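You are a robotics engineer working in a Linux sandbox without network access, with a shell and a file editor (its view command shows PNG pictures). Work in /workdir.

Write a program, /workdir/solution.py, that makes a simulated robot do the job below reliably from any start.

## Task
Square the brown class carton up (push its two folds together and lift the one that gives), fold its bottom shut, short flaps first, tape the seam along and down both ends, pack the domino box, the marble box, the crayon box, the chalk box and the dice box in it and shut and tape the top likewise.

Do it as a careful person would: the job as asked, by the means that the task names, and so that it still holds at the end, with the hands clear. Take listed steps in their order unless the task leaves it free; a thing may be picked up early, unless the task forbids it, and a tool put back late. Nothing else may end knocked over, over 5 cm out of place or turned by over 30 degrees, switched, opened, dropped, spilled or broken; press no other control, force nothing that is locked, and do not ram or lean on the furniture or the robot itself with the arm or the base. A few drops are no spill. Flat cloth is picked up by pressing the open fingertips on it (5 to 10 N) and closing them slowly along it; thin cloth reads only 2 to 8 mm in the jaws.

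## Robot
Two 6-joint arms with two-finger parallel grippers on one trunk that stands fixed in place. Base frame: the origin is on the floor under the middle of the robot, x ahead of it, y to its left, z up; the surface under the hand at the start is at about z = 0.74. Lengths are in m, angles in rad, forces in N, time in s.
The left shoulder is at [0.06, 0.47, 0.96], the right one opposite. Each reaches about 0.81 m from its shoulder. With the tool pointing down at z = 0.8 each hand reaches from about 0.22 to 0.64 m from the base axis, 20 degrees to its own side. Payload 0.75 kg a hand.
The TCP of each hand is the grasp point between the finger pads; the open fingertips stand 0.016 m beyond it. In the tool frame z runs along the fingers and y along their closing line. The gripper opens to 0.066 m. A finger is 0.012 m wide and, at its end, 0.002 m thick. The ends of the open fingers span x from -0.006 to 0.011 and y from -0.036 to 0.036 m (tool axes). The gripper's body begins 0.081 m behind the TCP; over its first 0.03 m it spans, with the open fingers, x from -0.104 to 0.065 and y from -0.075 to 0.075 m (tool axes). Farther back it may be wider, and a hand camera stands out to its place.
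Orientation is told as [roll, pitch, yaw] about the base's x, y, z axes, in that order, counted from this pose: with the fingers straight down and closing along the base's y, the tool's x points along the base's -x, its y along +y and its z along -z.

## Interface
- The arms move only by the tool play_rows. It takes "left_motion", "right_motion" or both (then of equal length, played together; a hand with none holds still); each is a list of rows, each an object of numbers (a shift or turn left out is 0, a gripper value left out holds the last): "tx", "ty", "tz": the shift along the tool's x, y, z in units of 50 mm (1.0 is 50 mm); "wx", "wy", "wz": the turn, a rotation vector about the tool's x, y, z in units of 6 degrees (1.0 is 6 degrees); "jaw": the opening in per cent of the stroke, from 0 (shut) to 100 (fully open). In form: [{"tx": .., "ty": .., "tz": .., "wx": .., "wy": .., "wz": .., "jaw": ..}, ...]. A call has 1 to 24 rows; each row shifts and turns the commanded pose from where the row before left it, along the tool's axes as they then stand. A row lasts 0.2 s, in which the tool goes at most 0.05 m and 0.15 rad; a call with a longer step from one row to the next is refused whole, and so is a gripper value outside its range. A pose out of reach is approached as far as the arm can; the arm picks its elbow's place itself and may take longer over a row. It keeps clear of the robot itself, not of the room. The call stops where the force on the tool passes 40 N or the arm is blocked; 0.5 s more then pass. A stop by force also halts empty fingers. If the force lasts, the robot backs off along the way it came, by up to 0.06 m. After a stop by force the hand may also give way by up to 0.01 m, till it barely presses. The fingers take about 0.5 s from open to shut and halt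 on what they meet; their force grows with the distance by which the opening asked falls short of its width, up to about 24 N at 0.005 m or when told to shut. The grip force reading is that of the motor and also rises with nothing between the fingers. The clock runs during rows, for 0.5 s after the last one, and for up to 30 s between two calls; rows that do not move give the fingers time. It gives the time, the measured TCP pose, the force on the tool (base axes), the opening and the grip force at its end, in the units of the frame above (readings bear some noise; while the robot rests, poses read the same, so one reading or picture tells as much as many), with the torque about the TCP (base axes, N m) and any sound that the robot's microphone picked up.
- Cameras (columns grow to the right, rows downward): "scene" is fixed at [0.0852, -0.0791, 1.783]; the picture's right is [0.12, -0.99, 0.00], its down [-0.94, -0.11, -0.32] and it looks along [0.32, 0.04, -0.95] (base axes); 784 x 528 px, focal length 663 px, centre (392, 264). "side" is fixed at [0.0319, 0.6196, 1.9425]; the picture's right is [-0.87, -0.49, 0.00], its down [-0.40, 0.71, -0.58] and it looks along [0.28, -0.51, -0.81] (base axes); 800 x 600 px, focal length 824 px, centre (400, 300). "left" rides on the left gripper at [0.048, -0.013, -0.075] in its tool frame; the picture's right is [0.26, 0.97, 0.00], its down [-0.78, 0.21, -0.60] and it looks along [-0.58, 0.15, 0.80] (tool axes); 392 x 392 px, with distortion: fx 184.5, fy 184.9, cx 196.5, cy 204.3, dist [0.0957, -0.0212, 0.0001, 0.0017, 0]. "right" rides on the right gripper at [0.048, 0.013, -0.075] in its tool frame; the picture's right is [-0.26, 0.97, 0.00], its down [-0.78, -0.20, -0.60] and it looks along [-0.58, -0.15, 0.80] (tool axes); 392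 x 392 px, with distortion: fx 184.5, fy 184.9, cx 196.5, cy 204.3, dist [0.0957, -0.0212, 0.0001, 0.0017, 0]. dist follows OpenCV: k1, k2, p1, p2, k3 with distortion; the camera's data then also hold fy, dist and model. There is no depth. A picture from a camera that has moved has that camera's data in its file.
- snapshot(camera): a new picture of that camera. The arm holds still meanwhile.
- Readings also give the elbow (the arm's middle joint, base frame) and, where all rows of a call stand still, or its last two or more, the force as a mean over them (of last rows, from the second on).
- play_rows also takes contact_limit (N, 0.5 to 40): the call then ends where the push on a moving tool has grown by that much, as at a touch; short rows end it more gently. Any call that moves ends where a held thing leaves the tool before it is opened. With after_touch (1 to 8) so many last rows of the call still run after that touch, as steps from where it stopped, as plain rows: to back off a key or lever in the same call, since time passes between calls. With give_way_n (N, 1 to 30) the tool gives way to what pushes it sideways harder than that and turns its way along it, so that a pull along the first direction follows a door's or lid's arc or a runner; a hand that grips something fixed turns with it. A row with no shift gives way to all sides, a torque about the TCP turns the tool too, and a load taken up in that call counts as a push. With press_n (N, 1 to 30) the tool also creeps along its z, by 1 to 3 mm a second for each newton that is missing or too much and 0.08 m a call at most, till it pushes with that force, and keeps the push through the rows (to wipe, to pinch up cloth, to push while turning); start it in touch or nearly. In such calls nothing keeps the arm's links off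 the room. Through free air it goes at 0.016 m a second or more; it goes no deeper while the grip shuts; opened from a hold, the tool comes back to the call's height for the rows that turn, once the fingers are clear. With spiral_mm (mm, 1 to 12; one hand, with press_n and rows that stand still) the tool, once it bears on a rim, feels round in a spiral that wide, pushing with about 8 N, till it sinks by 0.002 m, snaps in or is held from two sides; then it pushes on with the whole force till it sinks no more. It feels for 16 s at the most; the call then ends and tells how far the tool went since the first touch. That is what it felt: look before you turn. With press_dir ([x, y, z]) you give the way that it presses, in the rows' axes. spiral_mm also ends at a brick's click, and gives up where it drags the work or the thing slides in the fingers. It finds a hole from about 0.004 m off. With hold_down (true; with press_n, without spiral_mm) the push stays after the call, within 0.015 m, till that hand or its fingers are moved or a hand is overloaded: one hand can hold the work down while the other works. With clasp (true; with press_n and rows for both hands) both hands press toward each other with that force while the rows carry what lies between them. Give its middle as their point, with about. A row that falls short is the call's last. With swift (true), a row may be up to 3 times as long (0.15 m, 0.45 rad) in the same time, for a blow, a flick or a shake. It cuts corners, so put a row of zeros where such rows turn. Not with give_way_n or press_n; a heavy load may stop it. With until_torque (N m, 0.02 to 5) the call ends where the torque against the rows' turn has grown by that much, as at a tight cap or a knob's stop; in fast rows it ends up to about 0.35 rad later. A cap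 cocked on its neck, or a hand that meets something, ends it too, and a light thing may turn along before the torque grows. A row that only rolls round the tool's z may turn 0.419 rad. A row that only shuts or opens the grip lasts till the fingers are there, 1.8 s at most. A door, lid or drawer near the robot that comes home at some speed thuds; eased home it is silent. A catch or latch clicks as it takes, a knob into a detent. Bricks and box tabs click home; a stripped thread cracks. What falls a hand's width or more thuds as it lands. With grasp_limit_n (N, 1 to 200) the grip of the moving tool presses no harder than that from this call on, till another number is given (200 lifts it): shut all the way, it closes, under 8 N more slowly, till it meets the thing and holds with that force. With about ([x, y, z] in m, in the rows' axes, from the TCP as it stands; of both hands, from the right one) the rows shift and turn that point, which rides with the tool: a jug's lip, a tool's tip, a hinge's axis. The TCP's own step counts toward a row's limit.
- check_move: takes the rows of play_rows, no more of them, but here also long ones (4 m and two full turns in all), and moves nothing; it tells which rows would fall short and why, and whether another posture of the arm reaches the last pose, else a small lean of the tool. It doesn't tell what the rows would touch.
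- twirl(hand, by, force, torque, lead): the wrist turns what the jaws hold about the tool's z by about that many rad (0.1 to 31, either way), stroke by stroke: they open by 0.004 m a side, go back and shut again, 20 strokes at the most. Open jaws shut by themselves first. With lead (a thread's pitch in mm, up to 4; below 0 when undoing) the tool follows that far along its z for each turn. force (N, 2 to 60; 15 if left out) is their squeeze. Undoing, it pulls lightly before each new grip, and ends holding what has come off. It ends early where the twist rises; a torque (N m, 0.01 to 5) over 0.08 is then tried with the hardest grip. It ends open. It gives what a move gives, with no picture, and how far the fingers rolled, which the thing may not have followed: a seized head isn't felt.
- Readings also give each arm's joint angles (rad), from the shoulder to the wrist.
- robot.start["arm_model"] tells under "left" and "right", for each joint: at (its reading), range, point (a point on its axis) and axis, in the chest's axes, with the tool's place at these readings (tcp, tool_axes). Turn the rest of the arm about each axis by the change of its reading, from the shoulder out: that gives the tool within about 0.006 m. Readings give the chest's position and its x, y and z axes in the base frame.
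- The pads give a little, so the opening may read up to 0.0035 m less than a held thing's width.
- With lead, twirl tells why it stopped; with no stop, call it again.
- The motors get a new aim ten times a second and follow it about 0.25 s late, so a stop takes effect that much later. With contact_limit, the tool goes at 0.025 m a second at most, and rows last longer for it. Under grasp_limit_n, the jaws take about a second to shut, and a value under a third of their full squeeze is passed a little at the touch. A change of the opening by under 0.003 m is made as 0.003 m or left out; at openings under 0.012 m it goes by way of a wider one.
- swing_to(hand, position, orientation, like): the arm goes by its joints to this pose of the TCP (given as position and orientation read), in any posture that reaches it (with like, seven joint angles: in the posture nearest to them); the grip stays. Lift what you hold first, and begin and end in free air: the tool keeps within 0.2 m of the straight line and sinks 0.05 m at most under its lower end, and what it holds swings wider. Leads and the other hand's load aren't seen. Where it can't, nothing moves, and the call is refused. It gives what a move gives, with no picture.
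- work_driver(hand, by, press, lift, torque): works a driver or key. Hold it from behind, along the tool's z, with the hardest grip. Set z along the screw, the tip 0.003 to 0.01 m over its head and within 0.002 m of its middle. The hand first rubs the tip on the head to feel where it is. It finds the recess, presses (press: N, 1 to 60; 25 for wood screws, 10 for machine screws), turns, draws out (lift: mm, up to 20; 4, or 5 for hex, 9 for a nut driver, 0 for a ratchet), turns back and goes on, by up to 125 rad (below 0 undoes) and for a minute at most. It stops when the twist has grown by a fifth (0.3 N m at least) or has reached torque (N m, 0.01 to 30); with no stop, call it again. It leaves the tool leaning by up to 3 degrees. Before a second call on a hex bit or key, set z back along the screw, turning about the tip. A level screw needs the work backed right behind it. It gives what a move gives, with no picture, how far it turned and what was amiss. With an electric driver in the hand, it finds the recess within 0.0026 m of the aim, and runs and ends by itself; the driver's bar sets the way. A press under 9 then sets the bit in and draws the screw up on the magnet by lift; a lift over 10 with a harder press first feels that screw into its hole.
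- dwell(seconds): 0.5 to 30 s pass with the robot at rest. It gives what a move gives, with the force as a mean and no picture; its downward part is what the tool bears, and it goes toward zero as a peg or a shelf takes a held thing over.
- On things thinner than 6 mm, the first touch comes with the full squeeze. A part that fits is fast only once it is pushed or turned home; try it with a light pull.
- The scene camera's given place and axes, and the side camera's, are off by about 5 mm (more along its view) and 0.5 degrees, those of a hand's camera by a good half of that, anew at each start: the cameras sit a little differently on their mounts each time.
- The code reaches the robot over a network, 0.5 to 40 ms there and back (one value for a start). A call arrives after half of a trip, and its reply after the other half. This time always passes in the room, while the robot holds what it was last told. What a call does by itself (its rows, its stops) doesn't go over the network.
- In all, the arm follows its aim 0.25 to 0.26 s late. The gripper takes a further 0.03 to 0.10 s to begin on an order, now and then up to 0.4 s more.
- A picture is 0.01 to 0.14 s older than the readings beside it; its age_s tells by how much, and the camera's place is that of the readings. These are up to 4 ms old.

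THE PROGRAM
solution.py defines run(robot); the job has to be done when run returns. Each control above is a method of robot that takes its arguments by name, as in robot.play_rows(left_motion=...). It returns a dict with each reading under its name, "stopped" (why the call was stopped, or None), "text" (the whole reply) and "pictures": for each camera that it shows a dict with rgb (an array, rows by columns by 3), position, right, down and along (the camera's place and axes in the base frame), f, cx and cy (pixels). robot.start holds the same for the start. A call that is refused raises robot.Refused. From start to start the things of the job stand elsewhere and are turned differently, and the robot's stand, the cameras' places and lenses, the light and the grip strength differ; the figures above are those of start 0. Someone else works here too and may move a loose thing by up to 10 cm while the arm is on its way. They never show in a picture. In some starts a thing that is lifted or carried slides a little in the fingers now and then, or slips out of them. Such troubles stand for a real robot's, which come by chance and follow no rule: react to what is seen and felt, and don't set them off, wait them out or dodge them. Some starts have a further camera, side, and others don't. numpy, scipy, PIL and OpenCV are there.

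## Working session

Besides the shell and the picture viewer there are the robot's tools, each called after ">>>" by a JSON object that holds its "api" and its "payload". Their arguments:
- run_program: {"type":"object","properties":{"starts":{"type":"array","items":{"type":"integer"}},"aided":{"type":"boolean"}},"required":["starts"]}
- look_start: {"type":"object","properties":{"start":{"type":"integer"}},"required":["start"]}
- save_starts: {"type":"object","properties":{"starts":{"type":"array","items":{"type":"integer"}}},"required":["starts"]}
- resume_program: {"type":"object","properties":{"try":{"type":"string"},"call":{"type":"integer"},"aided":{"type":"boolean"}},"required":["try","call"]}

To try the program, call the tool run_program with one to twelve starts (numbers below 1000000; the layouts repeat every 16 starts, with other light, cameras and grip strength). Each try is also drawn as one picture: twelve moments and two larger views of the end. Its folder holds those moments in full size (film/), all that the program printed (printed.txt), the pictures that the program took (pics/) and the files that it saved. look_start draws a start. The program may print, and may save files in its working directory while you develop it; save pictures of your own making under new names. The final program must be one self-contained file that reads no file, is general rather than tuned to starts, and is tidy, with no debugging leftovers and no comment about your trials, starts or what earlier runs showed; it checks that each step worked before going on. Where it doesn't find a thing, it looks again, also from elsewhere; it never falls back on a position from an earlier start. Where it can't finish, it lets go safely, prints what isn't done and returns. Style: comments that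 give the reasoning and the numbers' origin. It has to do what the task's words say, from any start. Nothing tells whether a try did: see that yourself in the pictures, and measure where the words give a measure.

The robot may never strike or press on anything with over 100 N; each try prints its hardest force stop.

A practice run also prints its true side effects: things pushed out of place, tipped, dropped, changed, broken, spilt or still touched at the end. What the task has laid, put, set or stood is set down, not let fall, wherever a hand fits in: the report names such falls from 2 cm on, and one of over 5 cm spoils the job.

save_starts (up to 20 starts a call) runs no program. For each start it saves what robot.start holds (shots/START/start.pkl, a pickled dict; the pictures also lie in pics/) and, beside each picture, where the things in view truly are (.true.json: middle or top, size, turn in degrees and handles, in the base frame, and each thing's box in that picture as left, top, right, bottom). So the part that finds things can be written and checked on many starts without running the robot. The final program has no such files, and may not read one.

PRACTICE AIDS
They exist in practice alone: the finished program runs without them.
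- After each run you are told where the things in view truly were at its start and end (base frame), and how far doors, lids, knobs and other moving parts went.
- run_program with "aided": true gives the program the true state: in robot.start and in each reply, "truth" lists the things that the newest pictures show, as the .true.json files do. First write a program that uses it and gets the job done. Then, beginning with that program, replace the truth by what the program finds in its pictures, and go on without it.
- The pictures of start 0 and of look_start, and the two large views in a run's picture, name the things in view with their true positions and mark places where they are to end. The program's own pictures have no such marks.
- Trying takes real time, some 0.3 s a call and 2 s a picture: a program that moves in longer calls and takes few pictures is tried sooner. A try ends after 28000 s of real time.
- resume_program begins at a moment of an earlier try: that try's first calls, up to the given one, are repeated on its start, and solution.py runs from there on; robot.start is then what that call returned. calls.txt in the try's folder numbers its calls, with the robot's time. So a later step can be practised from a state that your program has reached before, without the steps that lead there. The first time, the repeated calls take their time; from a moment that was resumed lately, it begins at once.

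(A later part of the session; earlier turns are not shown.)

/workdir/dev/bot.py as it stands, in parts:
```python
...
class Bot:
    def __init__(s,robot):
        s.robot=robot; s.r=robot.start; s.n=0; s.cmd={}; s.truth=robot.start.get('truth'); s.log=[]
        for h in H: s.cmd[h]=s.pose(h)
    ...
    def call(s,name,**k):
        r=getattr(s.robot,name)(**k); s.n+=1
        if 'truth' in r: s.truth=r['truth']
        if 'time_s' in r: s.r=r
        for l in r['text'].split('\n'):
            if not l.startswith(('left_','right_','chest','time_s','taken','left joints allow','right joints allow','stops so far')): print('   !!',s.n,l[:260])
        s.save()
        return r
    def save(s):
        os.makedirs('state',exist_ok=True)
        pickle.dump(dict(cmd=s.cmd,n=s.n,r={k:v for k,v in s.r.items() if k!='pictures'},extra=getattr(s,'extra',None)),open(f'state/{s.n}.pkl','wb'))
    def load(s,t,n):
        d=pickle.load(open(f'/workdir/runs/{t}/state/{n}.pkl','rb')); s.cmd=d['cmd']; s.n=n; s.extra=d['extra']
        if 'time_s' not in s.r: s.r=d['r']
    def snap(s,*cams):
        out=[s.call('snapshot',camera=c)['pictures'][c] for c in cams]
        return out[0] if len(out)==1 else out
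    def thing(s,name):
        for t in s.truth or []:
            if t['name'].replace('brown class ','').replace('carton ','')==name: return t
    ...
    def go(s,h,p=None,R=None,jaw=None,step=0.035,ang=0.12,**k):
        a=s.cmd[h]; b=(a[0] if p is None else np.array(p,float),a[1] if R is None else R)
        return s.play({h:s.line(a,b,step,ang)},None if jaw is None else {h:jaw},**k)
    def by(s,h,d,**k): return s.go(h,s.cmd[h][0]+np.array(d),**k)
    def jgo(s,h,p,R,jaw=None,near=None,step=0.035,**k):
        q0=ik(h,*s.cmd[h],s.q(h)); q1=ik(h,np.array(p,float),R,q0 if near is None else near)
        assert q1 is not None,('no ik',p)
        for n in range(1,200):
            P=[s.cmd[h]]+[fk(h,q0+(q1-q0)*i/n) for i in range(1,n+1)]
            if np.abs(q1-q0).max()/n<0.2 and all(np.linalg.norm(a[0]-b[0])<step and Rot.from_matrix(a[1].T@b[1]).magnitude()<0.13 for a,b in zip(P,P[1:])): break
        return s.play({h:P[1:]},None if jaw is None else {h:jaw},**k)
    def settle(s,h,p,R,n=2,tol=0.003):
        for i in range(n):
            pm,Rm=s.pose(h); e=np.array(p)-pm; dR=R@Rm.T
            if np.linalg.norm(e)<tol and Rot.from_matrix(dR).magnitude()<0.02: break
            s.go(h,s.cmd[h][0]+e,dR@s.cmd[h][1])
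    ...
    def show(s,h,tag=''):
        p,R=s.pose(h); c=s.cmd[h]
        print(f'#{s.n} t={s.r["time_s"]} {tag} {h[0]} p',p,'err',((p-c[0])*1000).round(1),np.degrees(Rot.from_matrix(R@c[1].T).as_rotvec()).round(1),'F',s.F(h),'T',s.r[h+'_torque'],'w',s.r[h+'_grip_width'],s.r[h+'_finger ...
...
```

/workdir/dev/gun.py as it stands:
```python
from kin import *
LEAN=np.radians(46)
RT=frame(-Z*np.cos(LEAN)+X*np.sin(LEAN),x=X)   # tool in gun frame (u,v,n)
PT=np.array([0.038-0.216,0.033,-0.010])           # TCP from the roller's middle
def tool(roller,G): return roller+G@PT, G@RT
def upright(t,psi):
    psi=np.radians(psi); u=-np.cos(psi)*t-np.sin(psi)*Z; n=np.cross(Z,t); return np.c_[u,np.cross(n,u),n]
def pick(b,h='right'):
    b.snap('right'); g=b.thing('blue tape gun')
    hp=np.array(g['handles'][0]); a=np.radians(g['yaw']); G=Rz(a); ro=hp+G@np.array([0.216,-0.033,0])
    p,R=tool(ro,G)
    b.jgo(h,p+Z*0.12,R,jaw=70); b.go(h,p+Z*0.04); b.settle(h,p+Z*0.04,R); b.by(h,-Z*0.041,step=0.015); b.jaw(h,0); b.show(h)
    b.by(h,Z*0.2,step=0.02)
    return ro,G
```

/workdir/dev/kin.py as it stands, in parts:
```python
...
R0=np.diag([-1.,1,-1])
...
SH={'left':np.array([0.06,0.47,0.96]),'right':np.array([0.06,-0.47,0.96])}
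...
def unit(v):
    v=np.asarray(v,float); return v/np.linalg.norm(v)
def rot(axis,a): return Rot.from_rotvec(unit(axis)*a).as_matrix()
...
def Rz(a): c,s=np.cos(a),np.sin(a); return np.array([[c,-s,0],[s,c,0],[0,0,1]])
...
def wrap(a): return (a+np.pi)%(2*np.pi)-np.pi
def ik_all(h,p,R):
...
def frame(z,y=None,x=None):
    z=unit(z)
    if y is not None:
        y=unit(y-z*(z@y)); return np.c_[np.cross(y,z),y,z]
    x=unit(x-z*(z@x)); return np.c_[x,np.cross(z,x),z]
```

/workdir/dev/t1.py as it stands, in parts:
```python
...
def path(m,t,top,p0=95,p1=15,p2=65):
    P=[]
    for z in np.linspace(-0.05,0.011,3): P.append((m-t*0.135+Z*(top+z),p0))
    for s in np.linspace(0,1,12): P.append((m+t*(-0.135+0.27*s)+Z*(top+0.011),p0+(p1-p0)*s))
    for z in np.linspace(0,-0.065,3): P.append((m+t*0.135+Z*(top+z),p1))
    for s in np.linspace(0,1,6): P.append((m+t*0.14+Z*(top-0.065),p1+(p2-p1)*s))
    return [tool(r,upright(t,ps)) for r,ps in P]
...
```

>>> {"api": "resume_program", "payload": {"try": "024_start0", "call": 9, "aided": true}}

```text
start 0: the program ran to its end; ended at 42 s after 30 calls; force stops 1, the hardest at 40 N; side effects: class gun is still touched; picture: runs/025_start0/film.png
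truly, at the start (base frame, m): brown class carton middle [0.387, -0.092, 0.742], turned -76.0 degrees; domino box middle [0.543, 0.148, 0.767], turned 0.0 degrees; brown class carton inside top [0.344, -0.103, 0.828], turned -76.0 degrees; marble box middle [0.41, 0.13, 0.768], turned -7.0 degrees; crayon box middle [0.422, 0.299, 0.763], turned -5.0 degrees; chalk box middle [0.549, 0.248, 0.762], turned 2.0 degrees; dice box middle [0.419, 0.213, 0.765], turned -1.0 degrees; brown class carton left bottom flap middle [0.292, -0.079, 0.749], turned to 0.0 degrees (shut 90.0, open 0.0); brown class carton front bottom flap middle [0.296, -0.114, 0.742], turned to 0.0 degrees (shut 90.0, open 0.0); brown class carton left wall middle [0.379, -0.058, 0.749], turned to 2.0 degrees (shut 90.0, open 0.0); goods board middle [0.485, 0.211, 0.744], turned -93.0 degrees; brown class carton back bottom flap middle [0.337, -0.279, 0.752], turned to 0.0 degrees (shut 90.0, open 0.0); brown class carton back wall middle [0.428, -0.257, 0.752], turned to 178.0 degrees (shut 90.0, open 0.0); brown class carton left top flap middle [0.466, -0.036, 0.749], turned to 0.0 degrees (shut 90.0, open 0.0); brown class carton front top flap middle [0.479, -0.07, 0.742], turned to 0.0 degrees (shut 90.0, open 0.0); brown class carton back top flap middle [0.519, -0.234, 0.752], turned to 0.0 degrees (shut 90.0, open 0.0)
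truly, at the end (base frame, m): brown class carton middle [0.387, -0.092, 0.746], turned -76.0 degrees; domino box middle [0.543, 0.148, 0.767], turned 0.0 degrees; brown class carton inside top [0.345, -0.106, 0.833], turned -76.0 degrees; marble box middle [0.414, 0.122, 0.768], turned -6.0 degrees; crayon box middle [0.422, 0.299, 0.763], turned -5.0 degrees; chalk box middle [0.549, 0.248, 0.762], turned 2.0 degrees; dice box middle [0.419, 0.213, 0.765], turned -1.0 degrees; brown class carton left top flap middle [0.466, -0.037, 0.754], turned to 0.0 degrees (shut 90.0, open 0.0); brown class carton front top flap middle [0.479, -0.07, 0.746], turned to 0.0 degrees (shut 90.0, open 0.0); blue tape gun middle [0.41, -0.179, 0.886], turned -47.0 degrees; brown class carton left wall middle [0.379, -0.058, 0.754], turned to 2.0 degrees (shut 90.0, open 0.0); brown class carton front bottom flap middle [0.296, -0.114, 0.746], turned to -0.0 degrees (shut 90.0, open 0.0); brown class carton left bottom flap middle [0.292, -0.08, 0.754], turned to 0.0 degrees (shut 90.0, open 0.0); brown class carton back top flap middle [0.519, -0.235, 0.75], turned to 0.3 degrees (shut 90.0, open 0.0); brown class carton back wall middle [0.428, -0.257, 0.75], turned to 178.0 degrees (shut 90.0, open 0.0); brown class carton back bottom flap middle [0.337, -0.28, 0.75], turned to 0.0 degrees (shut 90.0, open 0.0)
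truly, parts that move: brown class carton left bottom flap turns from 90 (shut) to 0 (open) degrees: 0 at the start, 0 to 0 on the way, 0 at the end; brown class carton front bottom flap turns from 90 (shut) to 0 (open) degrees: 0 at the start, 0 to 0 on the way, -0 at the end; brown class carton left wall turns from 90 (shut) to 0 (open) degrees: 2 at the start, 2 to 2 on the way, 2 at the end; brown class carton back bottom flap turns from 90 (shut) to 0 (open) degrees: 0 at the start, 0 to 0 on the way, 0 at the end; brown class carton back wall turns from 90 (shut) to 0 (open) degrees: 178 at the start, 178 to 178 on the way, 178 at the end; brown class carton left top flap turns from 90 (shut) to 0 (open) degrees: 0 at the start, 0 to 0 on the way, 0 at the end; brown class carton front top flap turns from 90 (shut) to 0 (open) degrees: 0 at the start, 0 to 0 on the way, 0 at the end; brown class carton back top flap turns from 90 (shut) to 0 (open) degrees: 0 at the start, 0 to 0.4 on the way, 0.3 at the end
   !! 16 stopped in row 2 (left hand): the force on the tool passed its limit at 40 N (the readings are from after the stop); the commanded pose is now the measured one
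#16 t=31.6  l p [ 0.476 -0.039  0.802] err [0. 0. 0.] [0. 0. 0.] F [-0.3 -0.4  0.3] T [-0.01, -0.04, 0.09] w 0.0659 0.0
#18 t=31.6  r p [ 0.432 -0.162  0.965] err [0. 0. 0.] [0. 0. 0.] F [ 0.4  0.4 -2.4] T [0.22, 0.21, -0.05] w 0.0217 23.9
     ([0.463, -0.209, 0.922], -36.0, 90) []
#21 t=33.1 down r p [ 0.433 -0.161  0.951] err [0.4 1.  2.6] [-0.  -0.3  0.3] F [ 0.1  0.2 -1.9] T [0.2, 0.1, 0.03] w 0.0217 24.1
     ([0.463, -0.208, 0.908], -36.0, 90) []
#24 t=34.5 down r p [ 0.434 -0.159  0.943] err [ 1.6  2.5 10.5] [-1.7 -2.1  2.1] F [0.  1.1 3.8] T [-0.12, -0.36, 0.09] w 0.0217 23.8
     ([0.467, -0.207, 0.903], -35.0, 90) []
#27 t=35.9 down r p [ 0.436 -0.158  0.929] err [ 3.3  3.9 12.3] [-3.  -3.   3.1] F [0.2 0.9 5.9] T [-0.36, -0.6, 0.02] w 0.0224 23.8
     ([0.471, -0.208, 0.895], -35.0, 89) []
#30 t=37.2 down r p [ 0.437 -0.157  0.917] err [ 4.3  4.9 16.7] [-4.7 -4.4  4.7] F [0.1 2.4 7.4] T [-0.67, -0.9, 0.09] w 0.0234 23.5
     ([0.475, -0.209, 0.89], -37.0, 83) []
#33 t=38.8 pull r p [ 0.418 -0.148  0.911] err [ 6.4 -0.9 10.8] [-3.9 -3.3  3. ] F [ 0.9 -1.2  4.8] T [-0.8, -0.69, 0.16] w 0.0243 23.6
     ([0.454, -0.205, 0.887], -46.0, 73) []
#36 t=40.4 pull r p [ 0.398 -0.135  0.911] err [ 6.8 -1.8 10.7] [-3.7 -3.2  3. ] F [ 1.8 -0.1  4.4] T [-0.74, -0.67, 0.18] w 0.0245 23.9
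     ([0.433, -0.191, 0.887], -46.0, 72) []
#39 t=42.0 pull r p [ 0.376 -0.122  0.908] err [ 4.6 -2.9  7.3] [-4.2 -3.1  3.1] F [ 1.  -0.4  3.9] T [-0.78, -0.62, 0.16] w 0.0251 23.5
     ([0.41, -0.179, 0.886], -47.0, 71) []
```

```bash
cd /workdir; CROP=300,80,620,380 SL=0,2,4,7 python - <<'E'
import os
os.system("SL=::2 python dev/mont.py 025 4 1.0 left; cp v/m.png v/m1.png; SL=1::2 CROP=320,80,620,360 python dev/mont.py 025 4 1.3 side")
E
cat > dev/vs.py <<'E'
import cv2,numpy as np
a=cv2.imread('/workdir/v/m1.png');b=cv2.imread('/workdir/v/m.png'); w=max(a.shape[1],b.shape[1])
f=lambda i:np.pad(i,((0,0),(0,w-i.shape[1]),(0,0)))
cv2.imwrite('/workdir/v/m.png',np.vstack([f(a),f(b)]))
E
python dev/vs.py
```

```text
/workdir/runs/025_start0 4 (392, 1568, 3)
/workdir/runs/025_start0 4 (364, 1560, 3)
```

View /workdir/v/m.png

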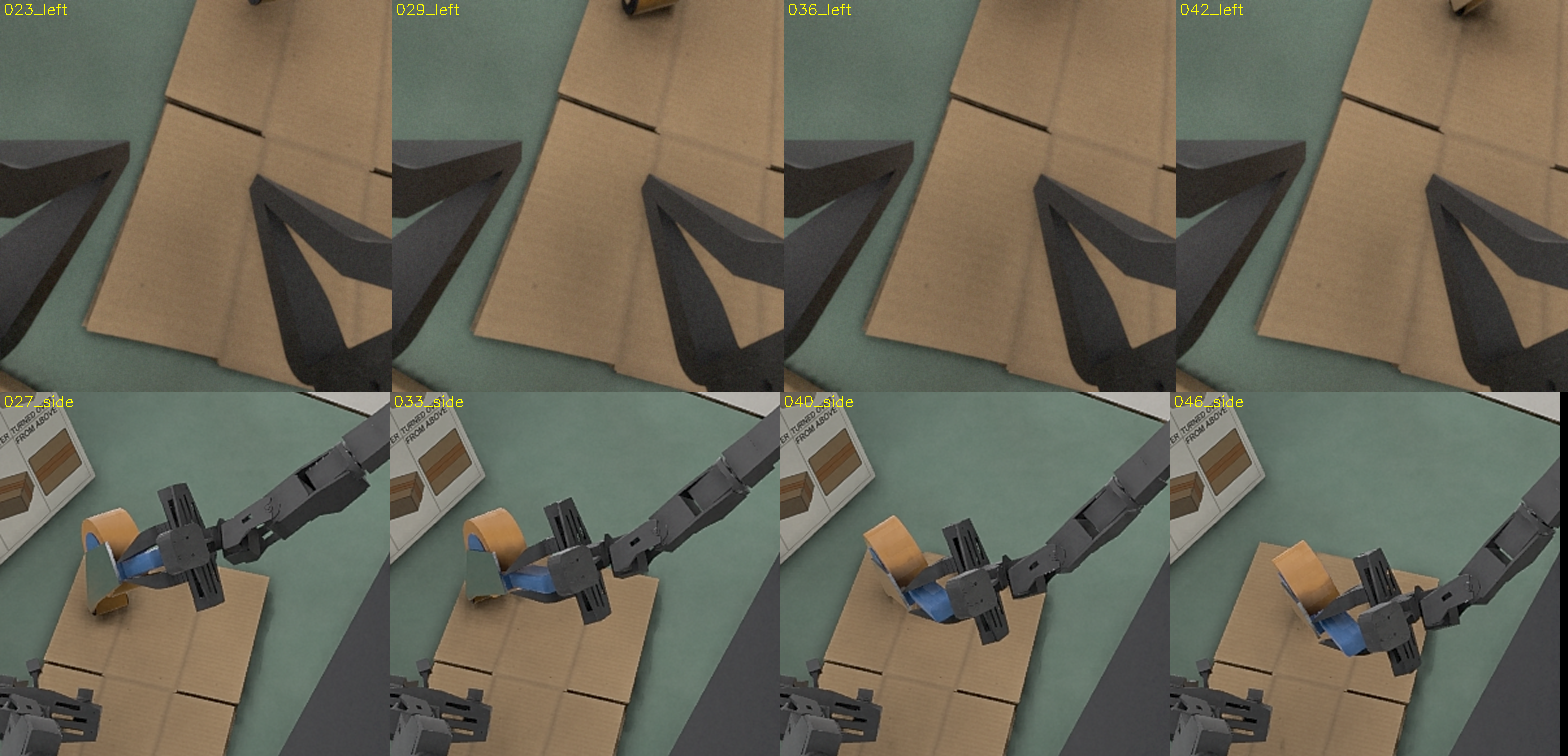

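```bash
cd /workdir; python dev/mont.py 003 4 1.0 right; cp v/m.png v/m1.png; python - <<'E'
import cv2,numpy as np
o=[]
for f in ('026','029','032','036','039','042','045'):
    import glob
    g=glob.glob(f'runs/025_start0/pics/{f}_left.png')
    if g: o.append(cv2.resize(cv2.imread(g[0])[0:50,200:330],None,fx=3,fy=3,interpolation=cv2.INTER_CUBIC))
cv2.imwrite('v/m.png',np.hstack(o[:4]))
E
python dev/vs.py
```

```text
/workdir/runs/003_start2 4 (392, 1568, 3)
```

View /workdir/v/m.png

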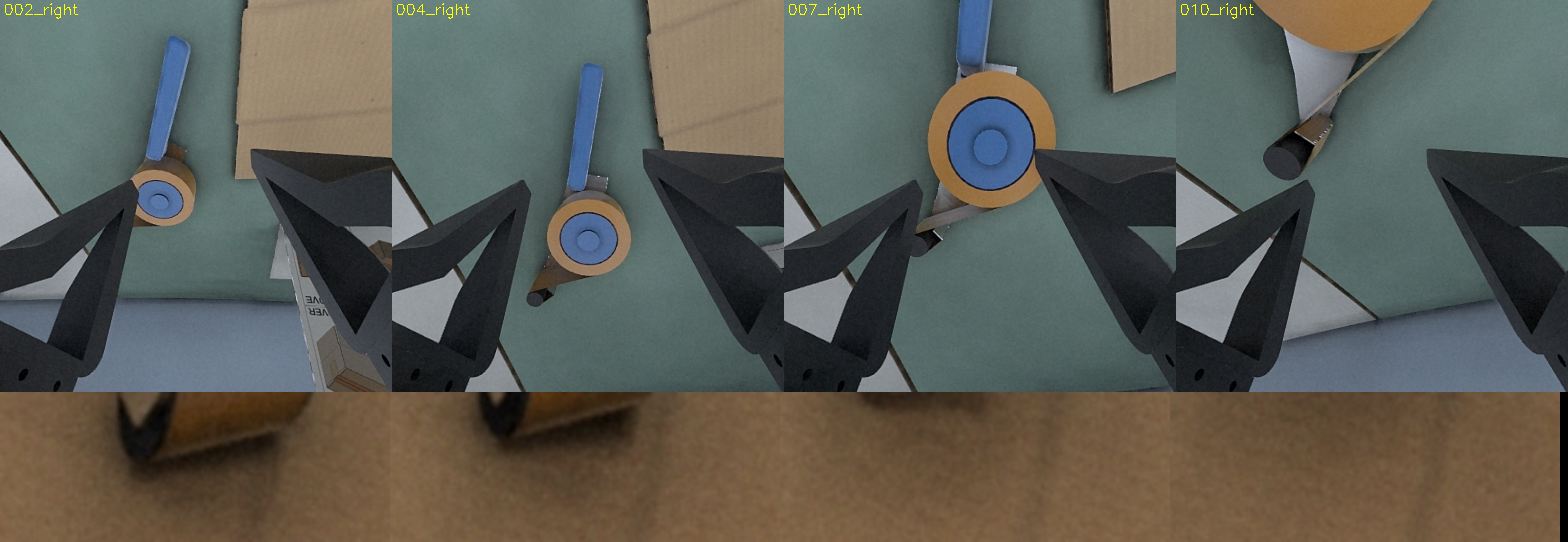

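```bash
cd /workdir; cat > solution.py <<'E'
import sys; sys.path.insert(0,'/workdir/dev')
from bot import *
from gun import *
def run(robot):
    b=Bot(robot); h='right'; b.load('024_start0',9)
    t=Rz(np.radians(145))@X; ro=np.array([0.48,-0.22,0.80]); G=upright(t,70)
    b.jgo(h,*tool(ro+Z*0.1,G)); b.go(h,*tool(ro,G)); b.settle(h,*tool(ro,G))
    k=unit([0.1,-1,0]); RL=frame(-Z+k*0.6,x=-k); b.jgo('left',[0.47,-0.09,0.83],RL); b.go('left',[0.47,-0.09,0.757]); b.show('left')
    def rep(t=''):
        b.snap('left','side'); b.show(h,t); g=b.thing('blue tape gun'); print('    ',g and (g['centre'],g['yaw'],g['tilt']),[x for x in b.truth if 'tape' in x['name'] and 'gun' not in x['name']])
    rep(); ro=ro-Z*0.046
    b.go(h,*tool(ro,G),step=0.005); rep('down')
    for a in (-10,10,0):
        b.go(h,*tool(ro,rot(t,np.radians(a))@G),ang=0.03); rep(a)
    for i in range(2): b.by(h,t*0.025,step=0.005); rep('pull')
    b.by(h,Z*0.04,step=0.005); rep('up')
E
```

```text
(no output)
```

>>> {"api": "resume_program", "payload": {"try": "024_start0", "call": 9, "aided": true}}

```text
start 0: the program crashed; ended at 25 s after 4 calls; force stops 0; side effects: class gun is still touched; class gun does not stay where it was left; picture: runs/026_start0/film.png
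truly, at the start (base frame, m): brown class carton middle [0.387, -0.092, 0.742], turned -76.0 degrees; domino box middle [0.543, 0.148, 0.767], turned 0.0 degrees; brown class carton inside top [0.344, -0.103, 0.828], turned -76.0 degrees; marble box middle [0.41, 0.13, 0.768], turned -7.0 degrees; crayon box middle [0.422, 0.299, 0.763], turned -5.0 degrees; chalk box middle [0.549, 0.248, 0.762], turned 2.0 degrees; dice box middle [0.419, 0.213, 0.765], turned -1.0 degrees; brown class carton left bottom flap middle [0.292, -0.079, 0.749], turned to 0.0 degrees (shut 90.0, open 0.0); brown class carton front bottom flap middle [0.296, -0.114, 0.742], turned to 0.0 degrees (shut 90.0, open 0.0); brown class carton left wall middle [0.379, -0.058, 0.749], turned to 2.0 degrees (shut 90.0, open 0.0); goods board middle [0.485, 0.211, 0.744], turned -93.0 degrees; brown class carton back bottom flap middle [0.337, -0.279, 0.752], turned to 0.0 degrees (shut 90.0, open 0.0); brown class carton back wall middle [0.428, -0.257, 0.752], turned to 178.0 degrees (shut 90.0, open 0.0); brown class carton left top flap middle [0.466, -0.036, 0.749], turned to 0.0 degrees (shut 90.0, open 0.0); brown class carton front top flap middle [0.479, -0.07, 0.742], turned to 0.0 degrees (shut 90.0, open 0.0); brown class carton back top flap middle [0.519, -0.234, 0.752], turned to 0.0 degrees (shut 90.0, open 0.0)
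truly, at the end (base frame, m): brown class carton middle [0.387, -0.092, 0.742], turned -76.0 degrees; domino box middle [0.543, 0.148, 0.767], turned 0.0 degrees; brown class carton inside top [0.344, -0.103, 0.828], turned -76.0 degrees; marble box middle [0.41, 0.13, 0.768], turned -7.0 degrees; crayon box middle [0.422, 0.299, 0.763], turned -5.0 degrees; chalk box middle [0.549, 0.248, 0.762], turned 2.0 degrees; dice box middle [0.419, 0.213, 0.765], turned -1.0 degrees; blue tape gun middle [0.485, -0.232, 0.926], turned -33.0 degrees; brown class carton back top flap middle [0.519, -0.234, 0.752], turned to 0.0 degrees (shut 90.0, open 0.0); brown class carton back wall middle [0.428, -0.257, 0.752], turned to 178.0 degrees (shut 90.0, open 0.0); brown class carton front top flap middle [0.479, -0.07, 0.742], turned to 0.0 degrees (shut 90.0, open 0.0); brown class carton back bottom flap middle [0.337, -0.279, 0.752], turned to 0.0 degrees (shut 90.0, open 0.0); brown class carton left top flap middle [0.466, -0.036, 0.749], turned to 0.0 degrees (shut 90.0, open 0.0); brown class carton left wall middle [0.379, -0.058, 0.749], turned to 2.0 degrees (shut 90.0, open 0.0); goods board middle [0.485, 0.211, 0.744], turned -93.0 degrees; brown class carton front bottom flap middle [0.296, -0.114, 0.742], turned to 0.0 degrees (shut 90.0, open 0.0)
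truly, parts that move: brown class carton left bottom flap turns from 90 (shut) to 0 (open) degrees: 0 at the start, 0 to 0 on the way, 0 at the end; brown class carton front bottom flap turns from 90 (shut) to 0 (open) degrees: 0 at the start, 0 to 0 on the way, 0 at the end; brown class carton left wall turns from 90 (shut) to 0 (open) degrees: 2 at the start, 2 to 2 on the way, 2 at the end; brown class carton back bottom flap turns from 90 (shut) to 0 (open) degrees: 0 at the start, 0 to 0 on the way, 0 at the end; brown class carton back wall turns from 90 (shut) to 0 (open) degrees: 178 at the start, 178 to 178 on the way, 178 at the end; brown class carton left top flap turns from 90 (shut) to 0 (open) degrees: 0 at the start, 0 to 0 on the way, 0 at the end; brown class carton front top flap turns from 90 (shut) to 0 (open) degrees: 0 at the start, 0 to 0 on the way, 0 at the end; brown class carton back top flap turns from 90 (shut) to 0 (open) degrees: 0 at the start, 0 to 0 on the way, 0 at the end
Traceback (most recent call last):
  File "solution.py", line 8, in run
    k=unit([0.1,-1,0]); RL=frame(-Z+k*0.6,x=-k); b.jgo('left',[0.47,-0.09,0.83],RL); b.go('left',[0.47,-0.09,0.757]); b.show('left')
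                                                 ~~~~~^^^^^^^^^^^^^^^^^^^^^^^^^^^^^
  File "/workdir/dev/bot.py", line 76, in jgo
    assert q1 is not None,('no ik',p)
           ^^^^^^^^^^^^^^
AssertionError: ('no ik', [0.47, -0.09, 0.83])
```

```bash
cd /workdir; python dev/mont.py 026 4 1.0 left; cp v/m.png v/m1.png; SL=1::2 CROP=320,80,620,360 python dev/mont.py 026 4 1.3 side; python dev/vs.py
```

```text
Traceback (most recent call last):
  File "/workdir/dev/mont.py", line 14, in <module>
    h=max(i.shape[0] for i in ims); w=max(i.shape[1] for i in ims)
ValueError: max() iterable argument is empty
Traceback (most recent call last):
  File "/workdir/dev/mont.py", line 14, in <module>
    h=max(i.shape[0] for i in ims); w=max(i.shape[1] for i in ims)
ValueError: max() iterable argument is empty
```

View /workdir/v/m.png

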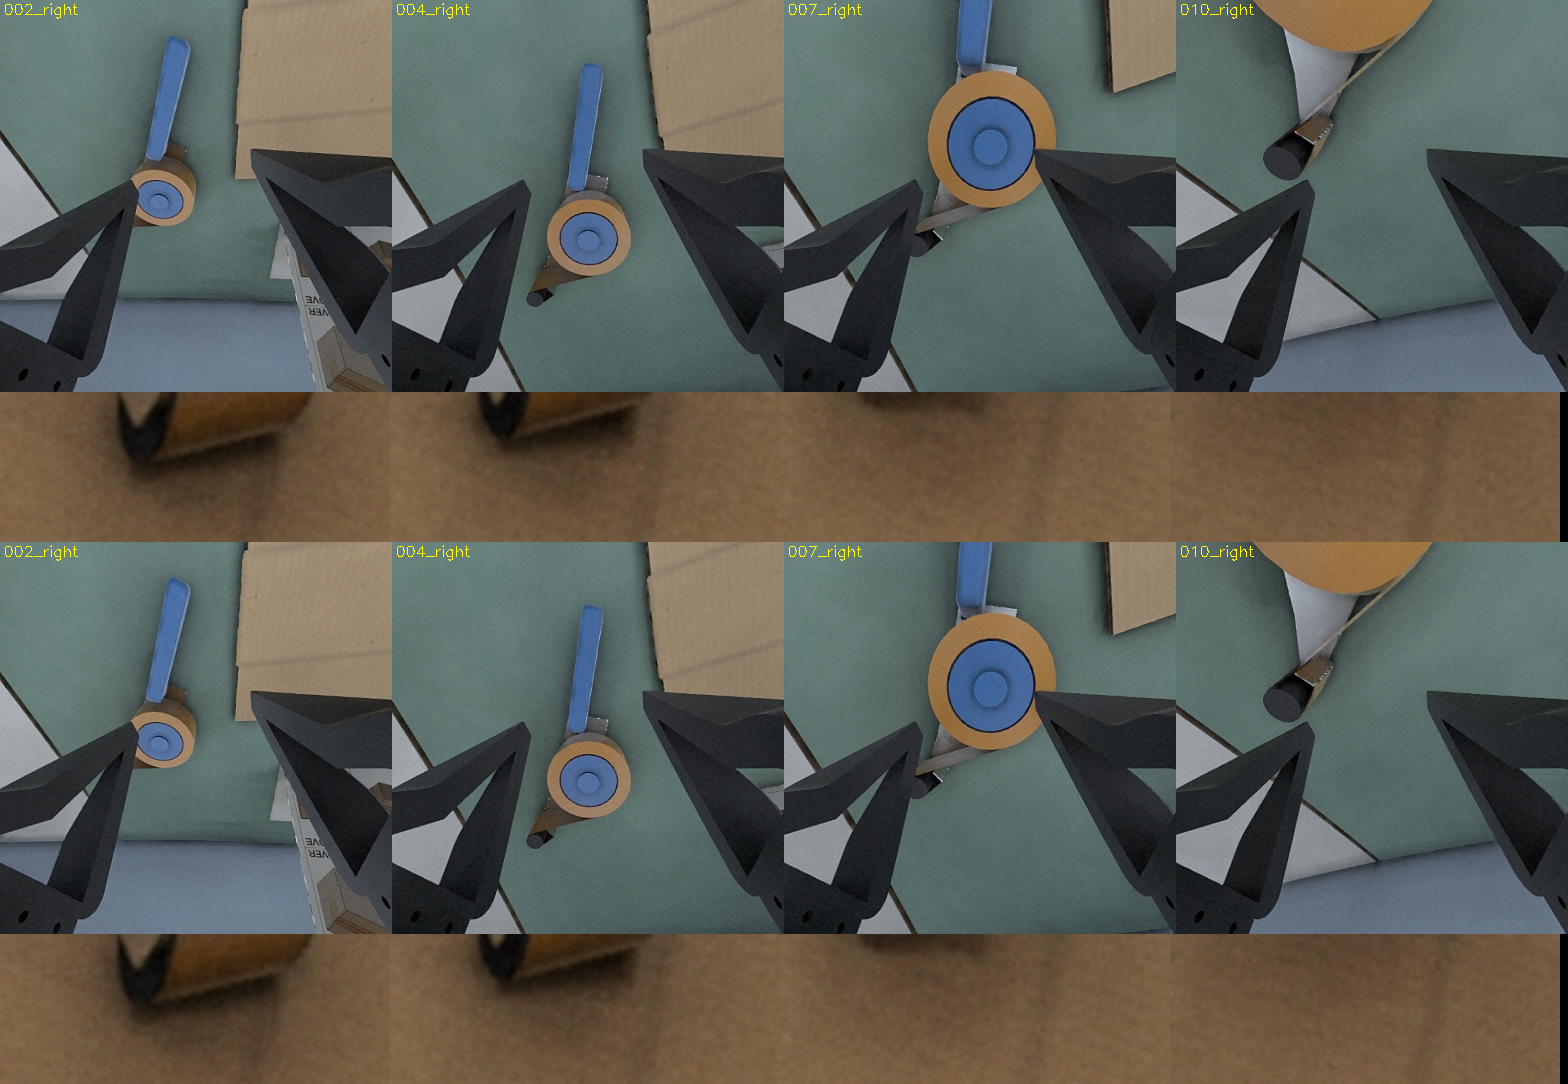

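```bash
cd /workdir; cat > dev/dry.py <<'E'
# dry run of solution.py with perfect tracking: catches reach and limit errors
import sys,os,pickle,runpy,tempfile; sys.path.insert(0,'/workdir/dev')
from kin import *
import json,glob
class Fake:
    class Refused(Exception): pass
    def __init__(s,run=None,n=None,start=0):
        s.start=pickle.load(open(f'/workdir/shots/{start}/start.pkl','rb')); s.r=dict(s.start); s.truth={}
        fs=glob.glob(f'/workdir/shots/{start}/pics/*.true.json')
        for f in fs: s.truth.update({t['name']:t for t in json.load(open(f))['things']})
        s.truth.setdefault('blue tape gun',{'name': 'blue tape gun', 'centre': [0.452, -0.559, 0.769], 'yaw': 10.0, 'tilt': 0, 'handles': [[0.363, -0.592, 0.769]]})
        s.cmd={h:(np.array(s.r[h+'_position']),Rot.from_euler('xyz',s.r[h+'_orientation']).as_matrix()@R0) for h in SH}
        if run:
            d=pickle.load(open(f'/workdir/runs/{run}/state/{n}.pkl','rb')); s.r.update(d['r']); s.cmd=dict(d['cmd']); s.start=dict(s.r); s.truth.update(d.get('all',{}))
        s.start['truth']=list(s.truth.values())
    def out(s): return dict(s.r,text='',stopped=None,truth=list(s.truth.values()),pictures={k:s.r.get('pictures',{}).get(k) for k in ('scene','side','left','right')})
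    def play_rows(s,**k):
        for h in SH:
            for r in k.get(h+'_motion') or []:
                p,R=s.cmd[h]; p=p+R@np.array([r.get(x,0) for x in ('tx','ty','tz')])*0.05; R=R@Rot.from_rotvec(np.radians(6)*np.array([r.get(x,0) for x in ('wx','wy','wz')])).as_matrix(); s.cmd[h]=p,R
                q0=np.array(s.r[h+'_joint angles'])[[0,1,3,4,5,6]]; q=min(ik_all(h,p,R),key=lambda x:np.abs(wrap(x-q0)).sum()); q=q0+wrap(q-q0)
                if np.abs(q-q0).max()>0.5: print('JUMP',h,q0,q)
                s.r[h+'_joint angles']=list(np.insert(q,2,0)); s.r[h+'_position']=list(p); s.r[h+'_orientation']=list(Rot.from_matrix(R@R0).as_euler('xyz'))
        return s.out()
    def __getattr__(s,n): return lambda **k:s.out()
if __name__=='__main__':
    import re,io,contextlib
    src=open('/workdir/solution.py').read(); m=re.search(r"b\.load\('(\w+)',(\d+)\)",src)
    os.chdir(tempfile.mkdtemp()); buf=io.StringIO()
    with contextlib.redirect_stdout(buf): runpy.run_path('/workdir/solution.py')['run'](Fake(*(m.groups() if m else ())))
    print([l for l in buf.getvalue().split('\n') if 'JUMP' in l][:5],'dry ok')
E
python - <<'E'
s=open('dev/bot.py').read()
s=s.replace("if 'truth' in r: s.truth=r['truth']","if 'truth' in r: s.truth=r['truth']; s.all.update({t['name']:t for t in s.truth})")
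s=s.replace("s.log=[]","s.all={}").replace("extra=getattr(s,'extra',None))","extra=getattr(s,'extra',None),all=s.all)").replace("s.extra=d['extra']","s.extra=d['extra']; s.all=d.get('all',{})")
open('dev/bot.py','w').write(s)
s=open('solution.py').read()
s=s.replace("k=unit([0.1,-1,0]); RL=frame(-Z+k*0.6,x=-k); b.jgo('left',[0.47,-0.09,0.83],RL); b.go('left',[0.47,-0.09,0.757])","k=unit([0.3,-1,0]); RL=frame(-Z+k*0.75,x=-k); b.jgo('left',[0.42,-0.07,0.85],RL); b.go('left',[0.42,-0.07,0.757])")
open('solution.py','w').write(s)
E
python dev/dry.py 2>&1 | tail -3
```

```text
    assert margin(q1)>0,('limit',h,i,q1)
           ^^^^^^^^^^^^
AssertionError: ('limit', 'right', 4, array([ 0.541,  0.078,  2.263,  2.611,  0.189, -3.108]))
```

```bash
cd /workdir; sed -i 's/np.radians(145))@X; ro=np.array(\[0.48,-0.22,0.80\])/np.radians(130))@X; ro=np.array([0.45,-0.24,0.80])/' solution.py; python dev/dry.py 2>&1 | tail -3
```

```text
[] dry ok
```

>>> {"api": "resume_program", "payload": {"try": "024_start0", "call": 9, "aided": true}}

```text
start 0: the program ran to its end; ended at 44 s after 29 calls; force stops 0; side effects: class carton left is still touched; class gun is still touched; picture: runs/027_start0/film.png
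truly, at the start (base frame, m): brown class carton middle [0.387, -0.092, 0.742], turned -76.0 degrees; domino box middle [0.543, 0.148, 0.767], turned 0.0 degrees; brown class carton inside top [0.344, -0.103, 0.828], turned -76.0 degrees; marble box middle [0.41, 0.13, 0.768], turned -7.0 degrees; crayon box middle [0.422, 0.299, 0.763], turned -5.0 degrees; chalk box middle [0.549, 0.248, 0.762], turned 2.0 degrees; dice box middle [0.419, 0.213, 0.765], turned -1.0 degrees; brown class carton left bottom flap middle [0.292, -0.079, 0.749], turned to 0.0 degrees (shut 90.0, open 0.0); brown class carton front bottom flap middle [0.296, -0.114, 0.742], turned to 0.0 degrees (shut 90.0, open 0.0); brown class carton left wall middle [0.379, -0.058, 0.749], turned to 2.0 degrees (shut 90.0, open 0.0); goods board middle [0.485, 0.211, 0.744], turned -93.0 degrees; brown class carton back bottom flap middle [0.337, -0.279, 0.752], turned to 0.0 degrees (shut 90.0, open 0.0); brown class carton back wall middle [0.428, -0.257, 0.752], turned to 178.0 degrees (shut 90.0, open 0.0); brown class carton left top flap middle [0.466, -0.036, 0.749], turned to 0.0 degrees (shut 90.0, open 0.0); brown class carton front top flap middle [0.479, -0.07, 0.742], turned to 0.0 degrees (shut 90.0, open 0.0); brown class carton back top flap middle [0.519, -0.234, 0.752], turned to 0.0 degrees (shut 90.0, open 0.0)
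truly, at the end (base frame, m): brown class carton middle [0.389, -0.094, 0.742], turned -76.0 degrees; domino box middle [0.543, 0.148, 0.767], turned 0.0 degrees; brown class carton inside top [0.346, -0.104, 0.828], turned -76.0 degrees; marble box middle [0.41, 0.13, 0.768], turned -7.0 degrees; crayon box middle [0.422, 0.299, 0.763], turned -5.0 degrees; chalk box middle [0.549, 0.248, 0.762], turned 2.0 degrees; dice box middle [0.419, 0.213, 0.765], turned -1.0 degrees; brown class carton left wall middle [0.381, -0.06, 0.749], turned to 2.0 degrees (shut 90.0, open 0.0); brown class carton left top flap middle [0.468, -0.039, 0.749], turned to 0.0 degrees (shut 90.0, open 0.0); brown class carton front top flap middle [0.48, -0.072, 0.742], turned to 0.1 degrees (shut 90.0, open 0.0); blue tape gun middle [0.391, -0.225, 0.91], turned -104.0 degrees; brown class carton left bottom flap middle [0.293, -0.081, 0.749], turned to 0.0 degrees (shut 90.0, open 0.0); brown class carton front bottom flap middle [0.298, -0.116, 0.742], turned to 0.1 degrees (shut 90.0, open 0.0); brown class carton back wall middle [0.429, -0.259, 0.752], turned to 178.0 degrees (shut 90.0, open 0.0); brown class carton back top flap middle [0.52, -0.237, 0.752], turned to 0.0 degrees (shut 90.0, open 0.0); brown class carton back bottom flap middle [0.337, -0.281, 0.751], turned to 0.4 degrees (shut 90.0, open 0.0)
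truly, parts that move: brown class carton left bottom flap turns from 90 (shut) to 0 (open) degrees: 0 at the start, 0 to 0 on the way, 0 at the end; brown class carton front bottom flap turns from 90 (shut) to 0 (open) degrees: 0 at the start, 0 to 0.1 on the way, 0.1 at the end; brown class carton left wall turns from 90 (shut) to 0 (open) degrees: 2 at the start, 2 to 2 on the way, 2 at the end; brown class carton back bottom flap turns from 90 (shut) to 0 (open) degrees: 0 at the start, 0 to 0.5 on the way, 0.4 at the end; brown class carton back wall turns from 90 (shut) to 0 (open) degrees: 178 at the start, 178 to 178 on the way, 178 at the end; brown class carton left top flap turns from 90 (shut) to 0 (open) degrees: 0 at the start, 0 to 0 on the way, 0 at the end; brown class carton front top flap turns from 90 (shut) to 0 (open) degrees: 0 at the start, 0 to 0.1 on the way, 0.1 at the end; brown class carton back top flap turns from 90 (shut) to 0 (open) degrees: 0 at the start, 0 to 0 on the way, 0 at the end
#15 t=29.1  l p [ 0.421 -0.071  0.766] err [ 0.8 -0.7  9.3] [-0.5 -0.4  0.3] F [-2.4  4.1  6.7] T [0.04, 0.21, -0.16] w 0.0659 0.1
#17 t=29.1  r p [ 0.438 -0.211  0.976] err [-2.2 -1.5  0.1] [ 0.8  0.5 -0.7] F [ 0.1 -0.4 -3. ] T [0.2, 0.09, -0.03] w 0.0217 24.2
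     ([0.448, -0.251, 0.922], -50.0, 90) []
#20 t=31.5 down r p [ 0.442 -0.197  0.966] err [ 3.7 13.4 33. ] [ 1.1 -4.2  2.7] F [-0.3  1.7 15.3] T [-0.42, -0.26, 0.0] w 0.0219 22.3
     ([0.452, -0.243, 0.914], -59.0, 85) []
#23 t=33.2 -10 r p [ 0.416 -0.226  0.935] err [1.5 4.3 3.9] [ 0.4 -0.1  0.2] F [2.8 2.9 3.3] T [-0.07, 0.32, -0.03] w 0.0196 23.9
     ([0.394, -0.283, 0.895], -121.0, 55) []
#26 t=36.2 10 r p [ 0.457 -0.192  0.925] err [-5.6 -1.5 -3. ] [ 0.4  0.5 -0.1] F [-2.6 -2.  -2.1] T [0.12, 0.13, 0.03] w 0.0194 23.7
     ([0.436, -0.249, 0.892], -118.0, 52) []
#29 t=38.0 0 r p [ 0.44  -0.207  0.933] err [1.2 3.2 0.5] [ 0.1 -0.2 -0.2] F [3.1 3.7 1.4] T [-0.03, 0.09, -0.02] w 0.0194 24.1
     ([0.418, -0.263, 0.896], -118.0, 55) []
#32 t=39.8 pull r p [ 0.424 -0.193  0.932] err [ 1.9 -1.3 -0.9] [-0.7 -0.3  0.7] F [ 2.7  0.1 -1.6] T [-0.11, -0.04, 0.2] w 0.0194 24.0
     ([0.404, -0.249, 0.895], -116.0, 55) []
#35 t=41.6 pull r p [ 0.405 -0.176  0.932] err [-1.  -3.4 -0.7] [-0.6 -0.1  0.7] F [ 0.1 -3.  -1.5] T [-0.03, -0.07, 0.17] w 0.0194 23.7
     ([0.385, -0.232, 0.895], -117.0, 55) []
#38 t=44.0 up r p [ 0.403 -0.175  0.958] err [ -3.2  -3.  -14.8] [-0.4  1.6 -0.6] F [ 0.2  0.2 -5.5] T [0.21, -0.02, 0.07] w 0.0192 24.5
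     ([0.391, -0.225, 0.91], -104.0, 70) []
```

```bash
cd /workdir; python dev/mont.py 027 4 1.0 left; cp v/m.png v/m1.png; SL=1::2 CROP=320,80,620,360 python dev/mont.py 027 4 1.3 side; python dev/vs.py
```

```text
/workdir/runs/027_start0 8 (784, 1568, 3)
/workdir/runs/027_start0 4 (364, 1560, 3)
```

View /workdir/v/m.png

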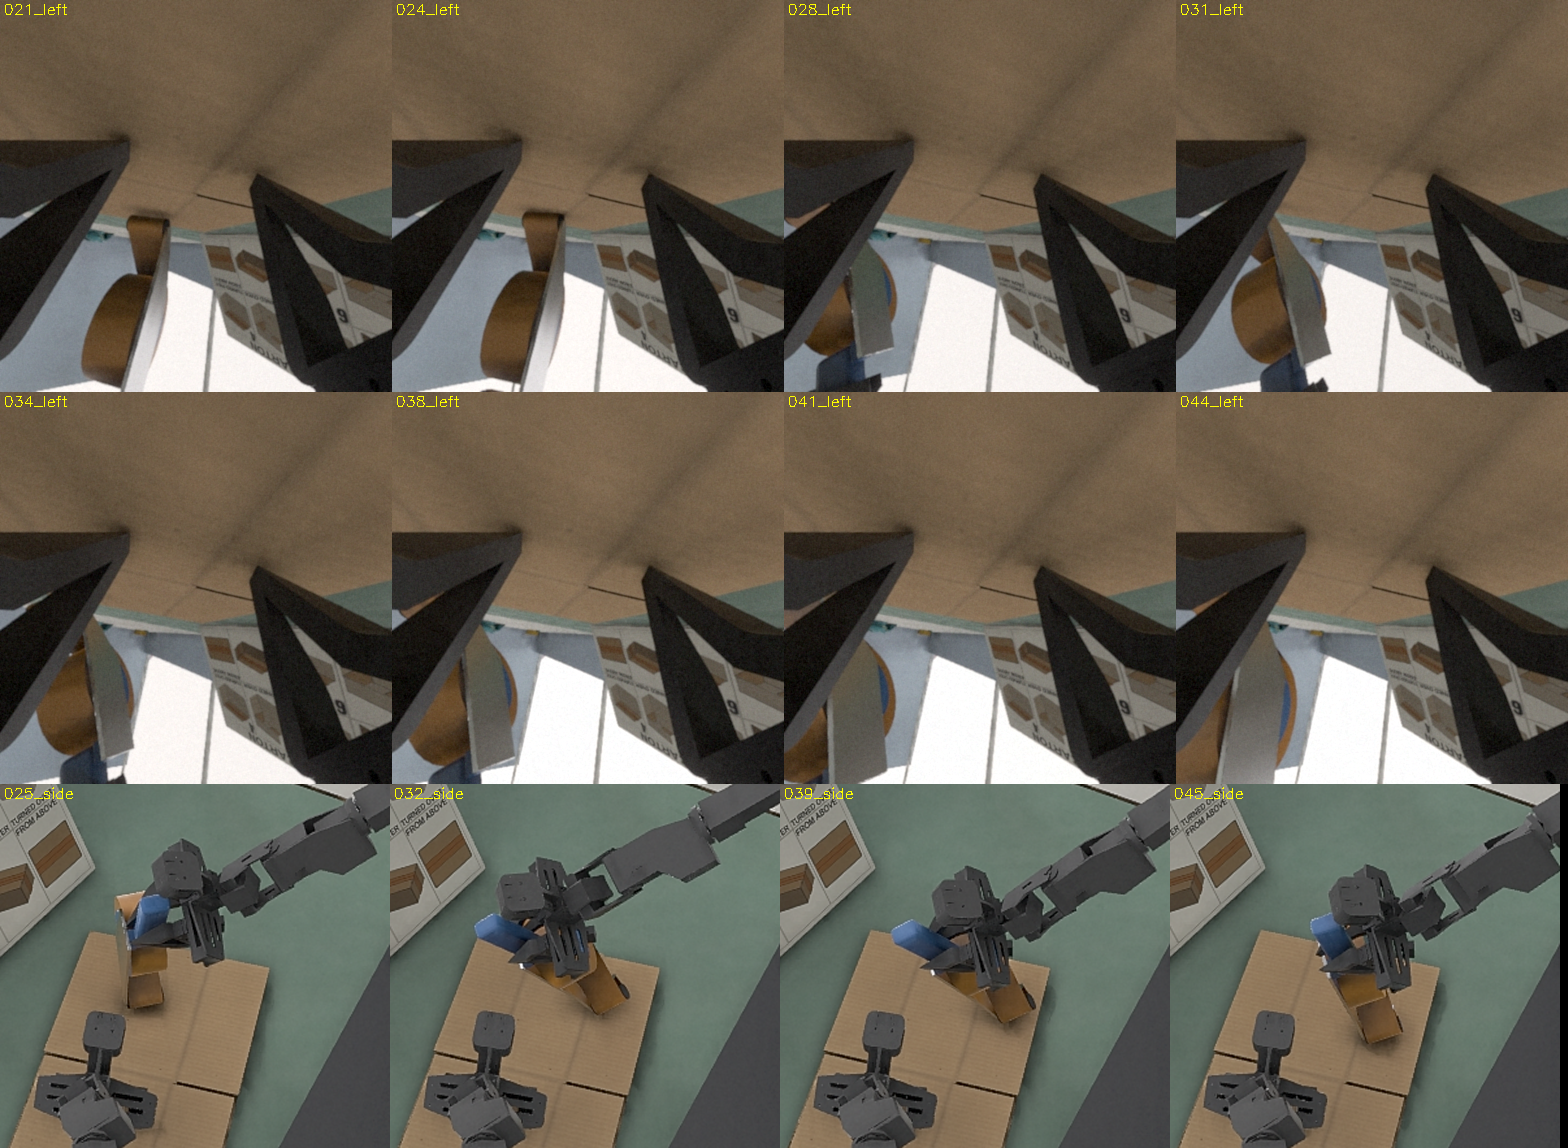

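```bash
cd /workdir; sed -i 's/0.038-0.216,0.033/0.038-0.235,0.034/; s/\[0.216,-0.033,0\]/[0.235,-0.034,0]/' dev/gun.py; cat > solution.py <<'E'
import sys; sys.path.insert(0,'/workdir/dev')
from bot import *
from gun import *
def run(robot):
    b=Bot(robot); h='right'; b.load('024_start0',9)
    t=Rz(np.radians(130))@X; ro=np.array([0.40,-0.24,0.763])
    b.jgo(h,*tool(ro+Z*0.1,upright(t,70)))
    k=unit([0.3,-1,0]); RL=frame(-Z+k*0.75,x=-k); b.jgo('left',[0.40,-0.03,0.85],RL); b.go('left',[0.40,-0.03,0.757]); b.show('left')
    def rep(t=''):
        b.snap('left','side'); b.show(h,t); g=b.thing('blue tape gun'); print('    ',g and (g['centre'],g['yaw'],g['tilt']))
    for psi in (25,85,110,130):
        G=upright(t,psi); b.go(h,*tool(ro+Z*0.05,G)); b.go(h,*tool(ro+Z*0.02,G)); b.settle(h,*tool(ro+Z*0.02,G))
        b.by(h,-Z*0.032,step=0.005); b.call('dwell',seconds=1.5); rep(psi); b.by(h,t*0.04,step=0.004); b.by(h,Z*0.05,step=0.005); rep('up')
E
python dev/dry.py 2>&1 | tail -3
```

```text
['JUMP right [ 0.675 -0.179  2.17  -0.125  0.383  0.038] [ 0.511 -0.159  2.16   0.372  0.409 -0.464]'] dry ok
```

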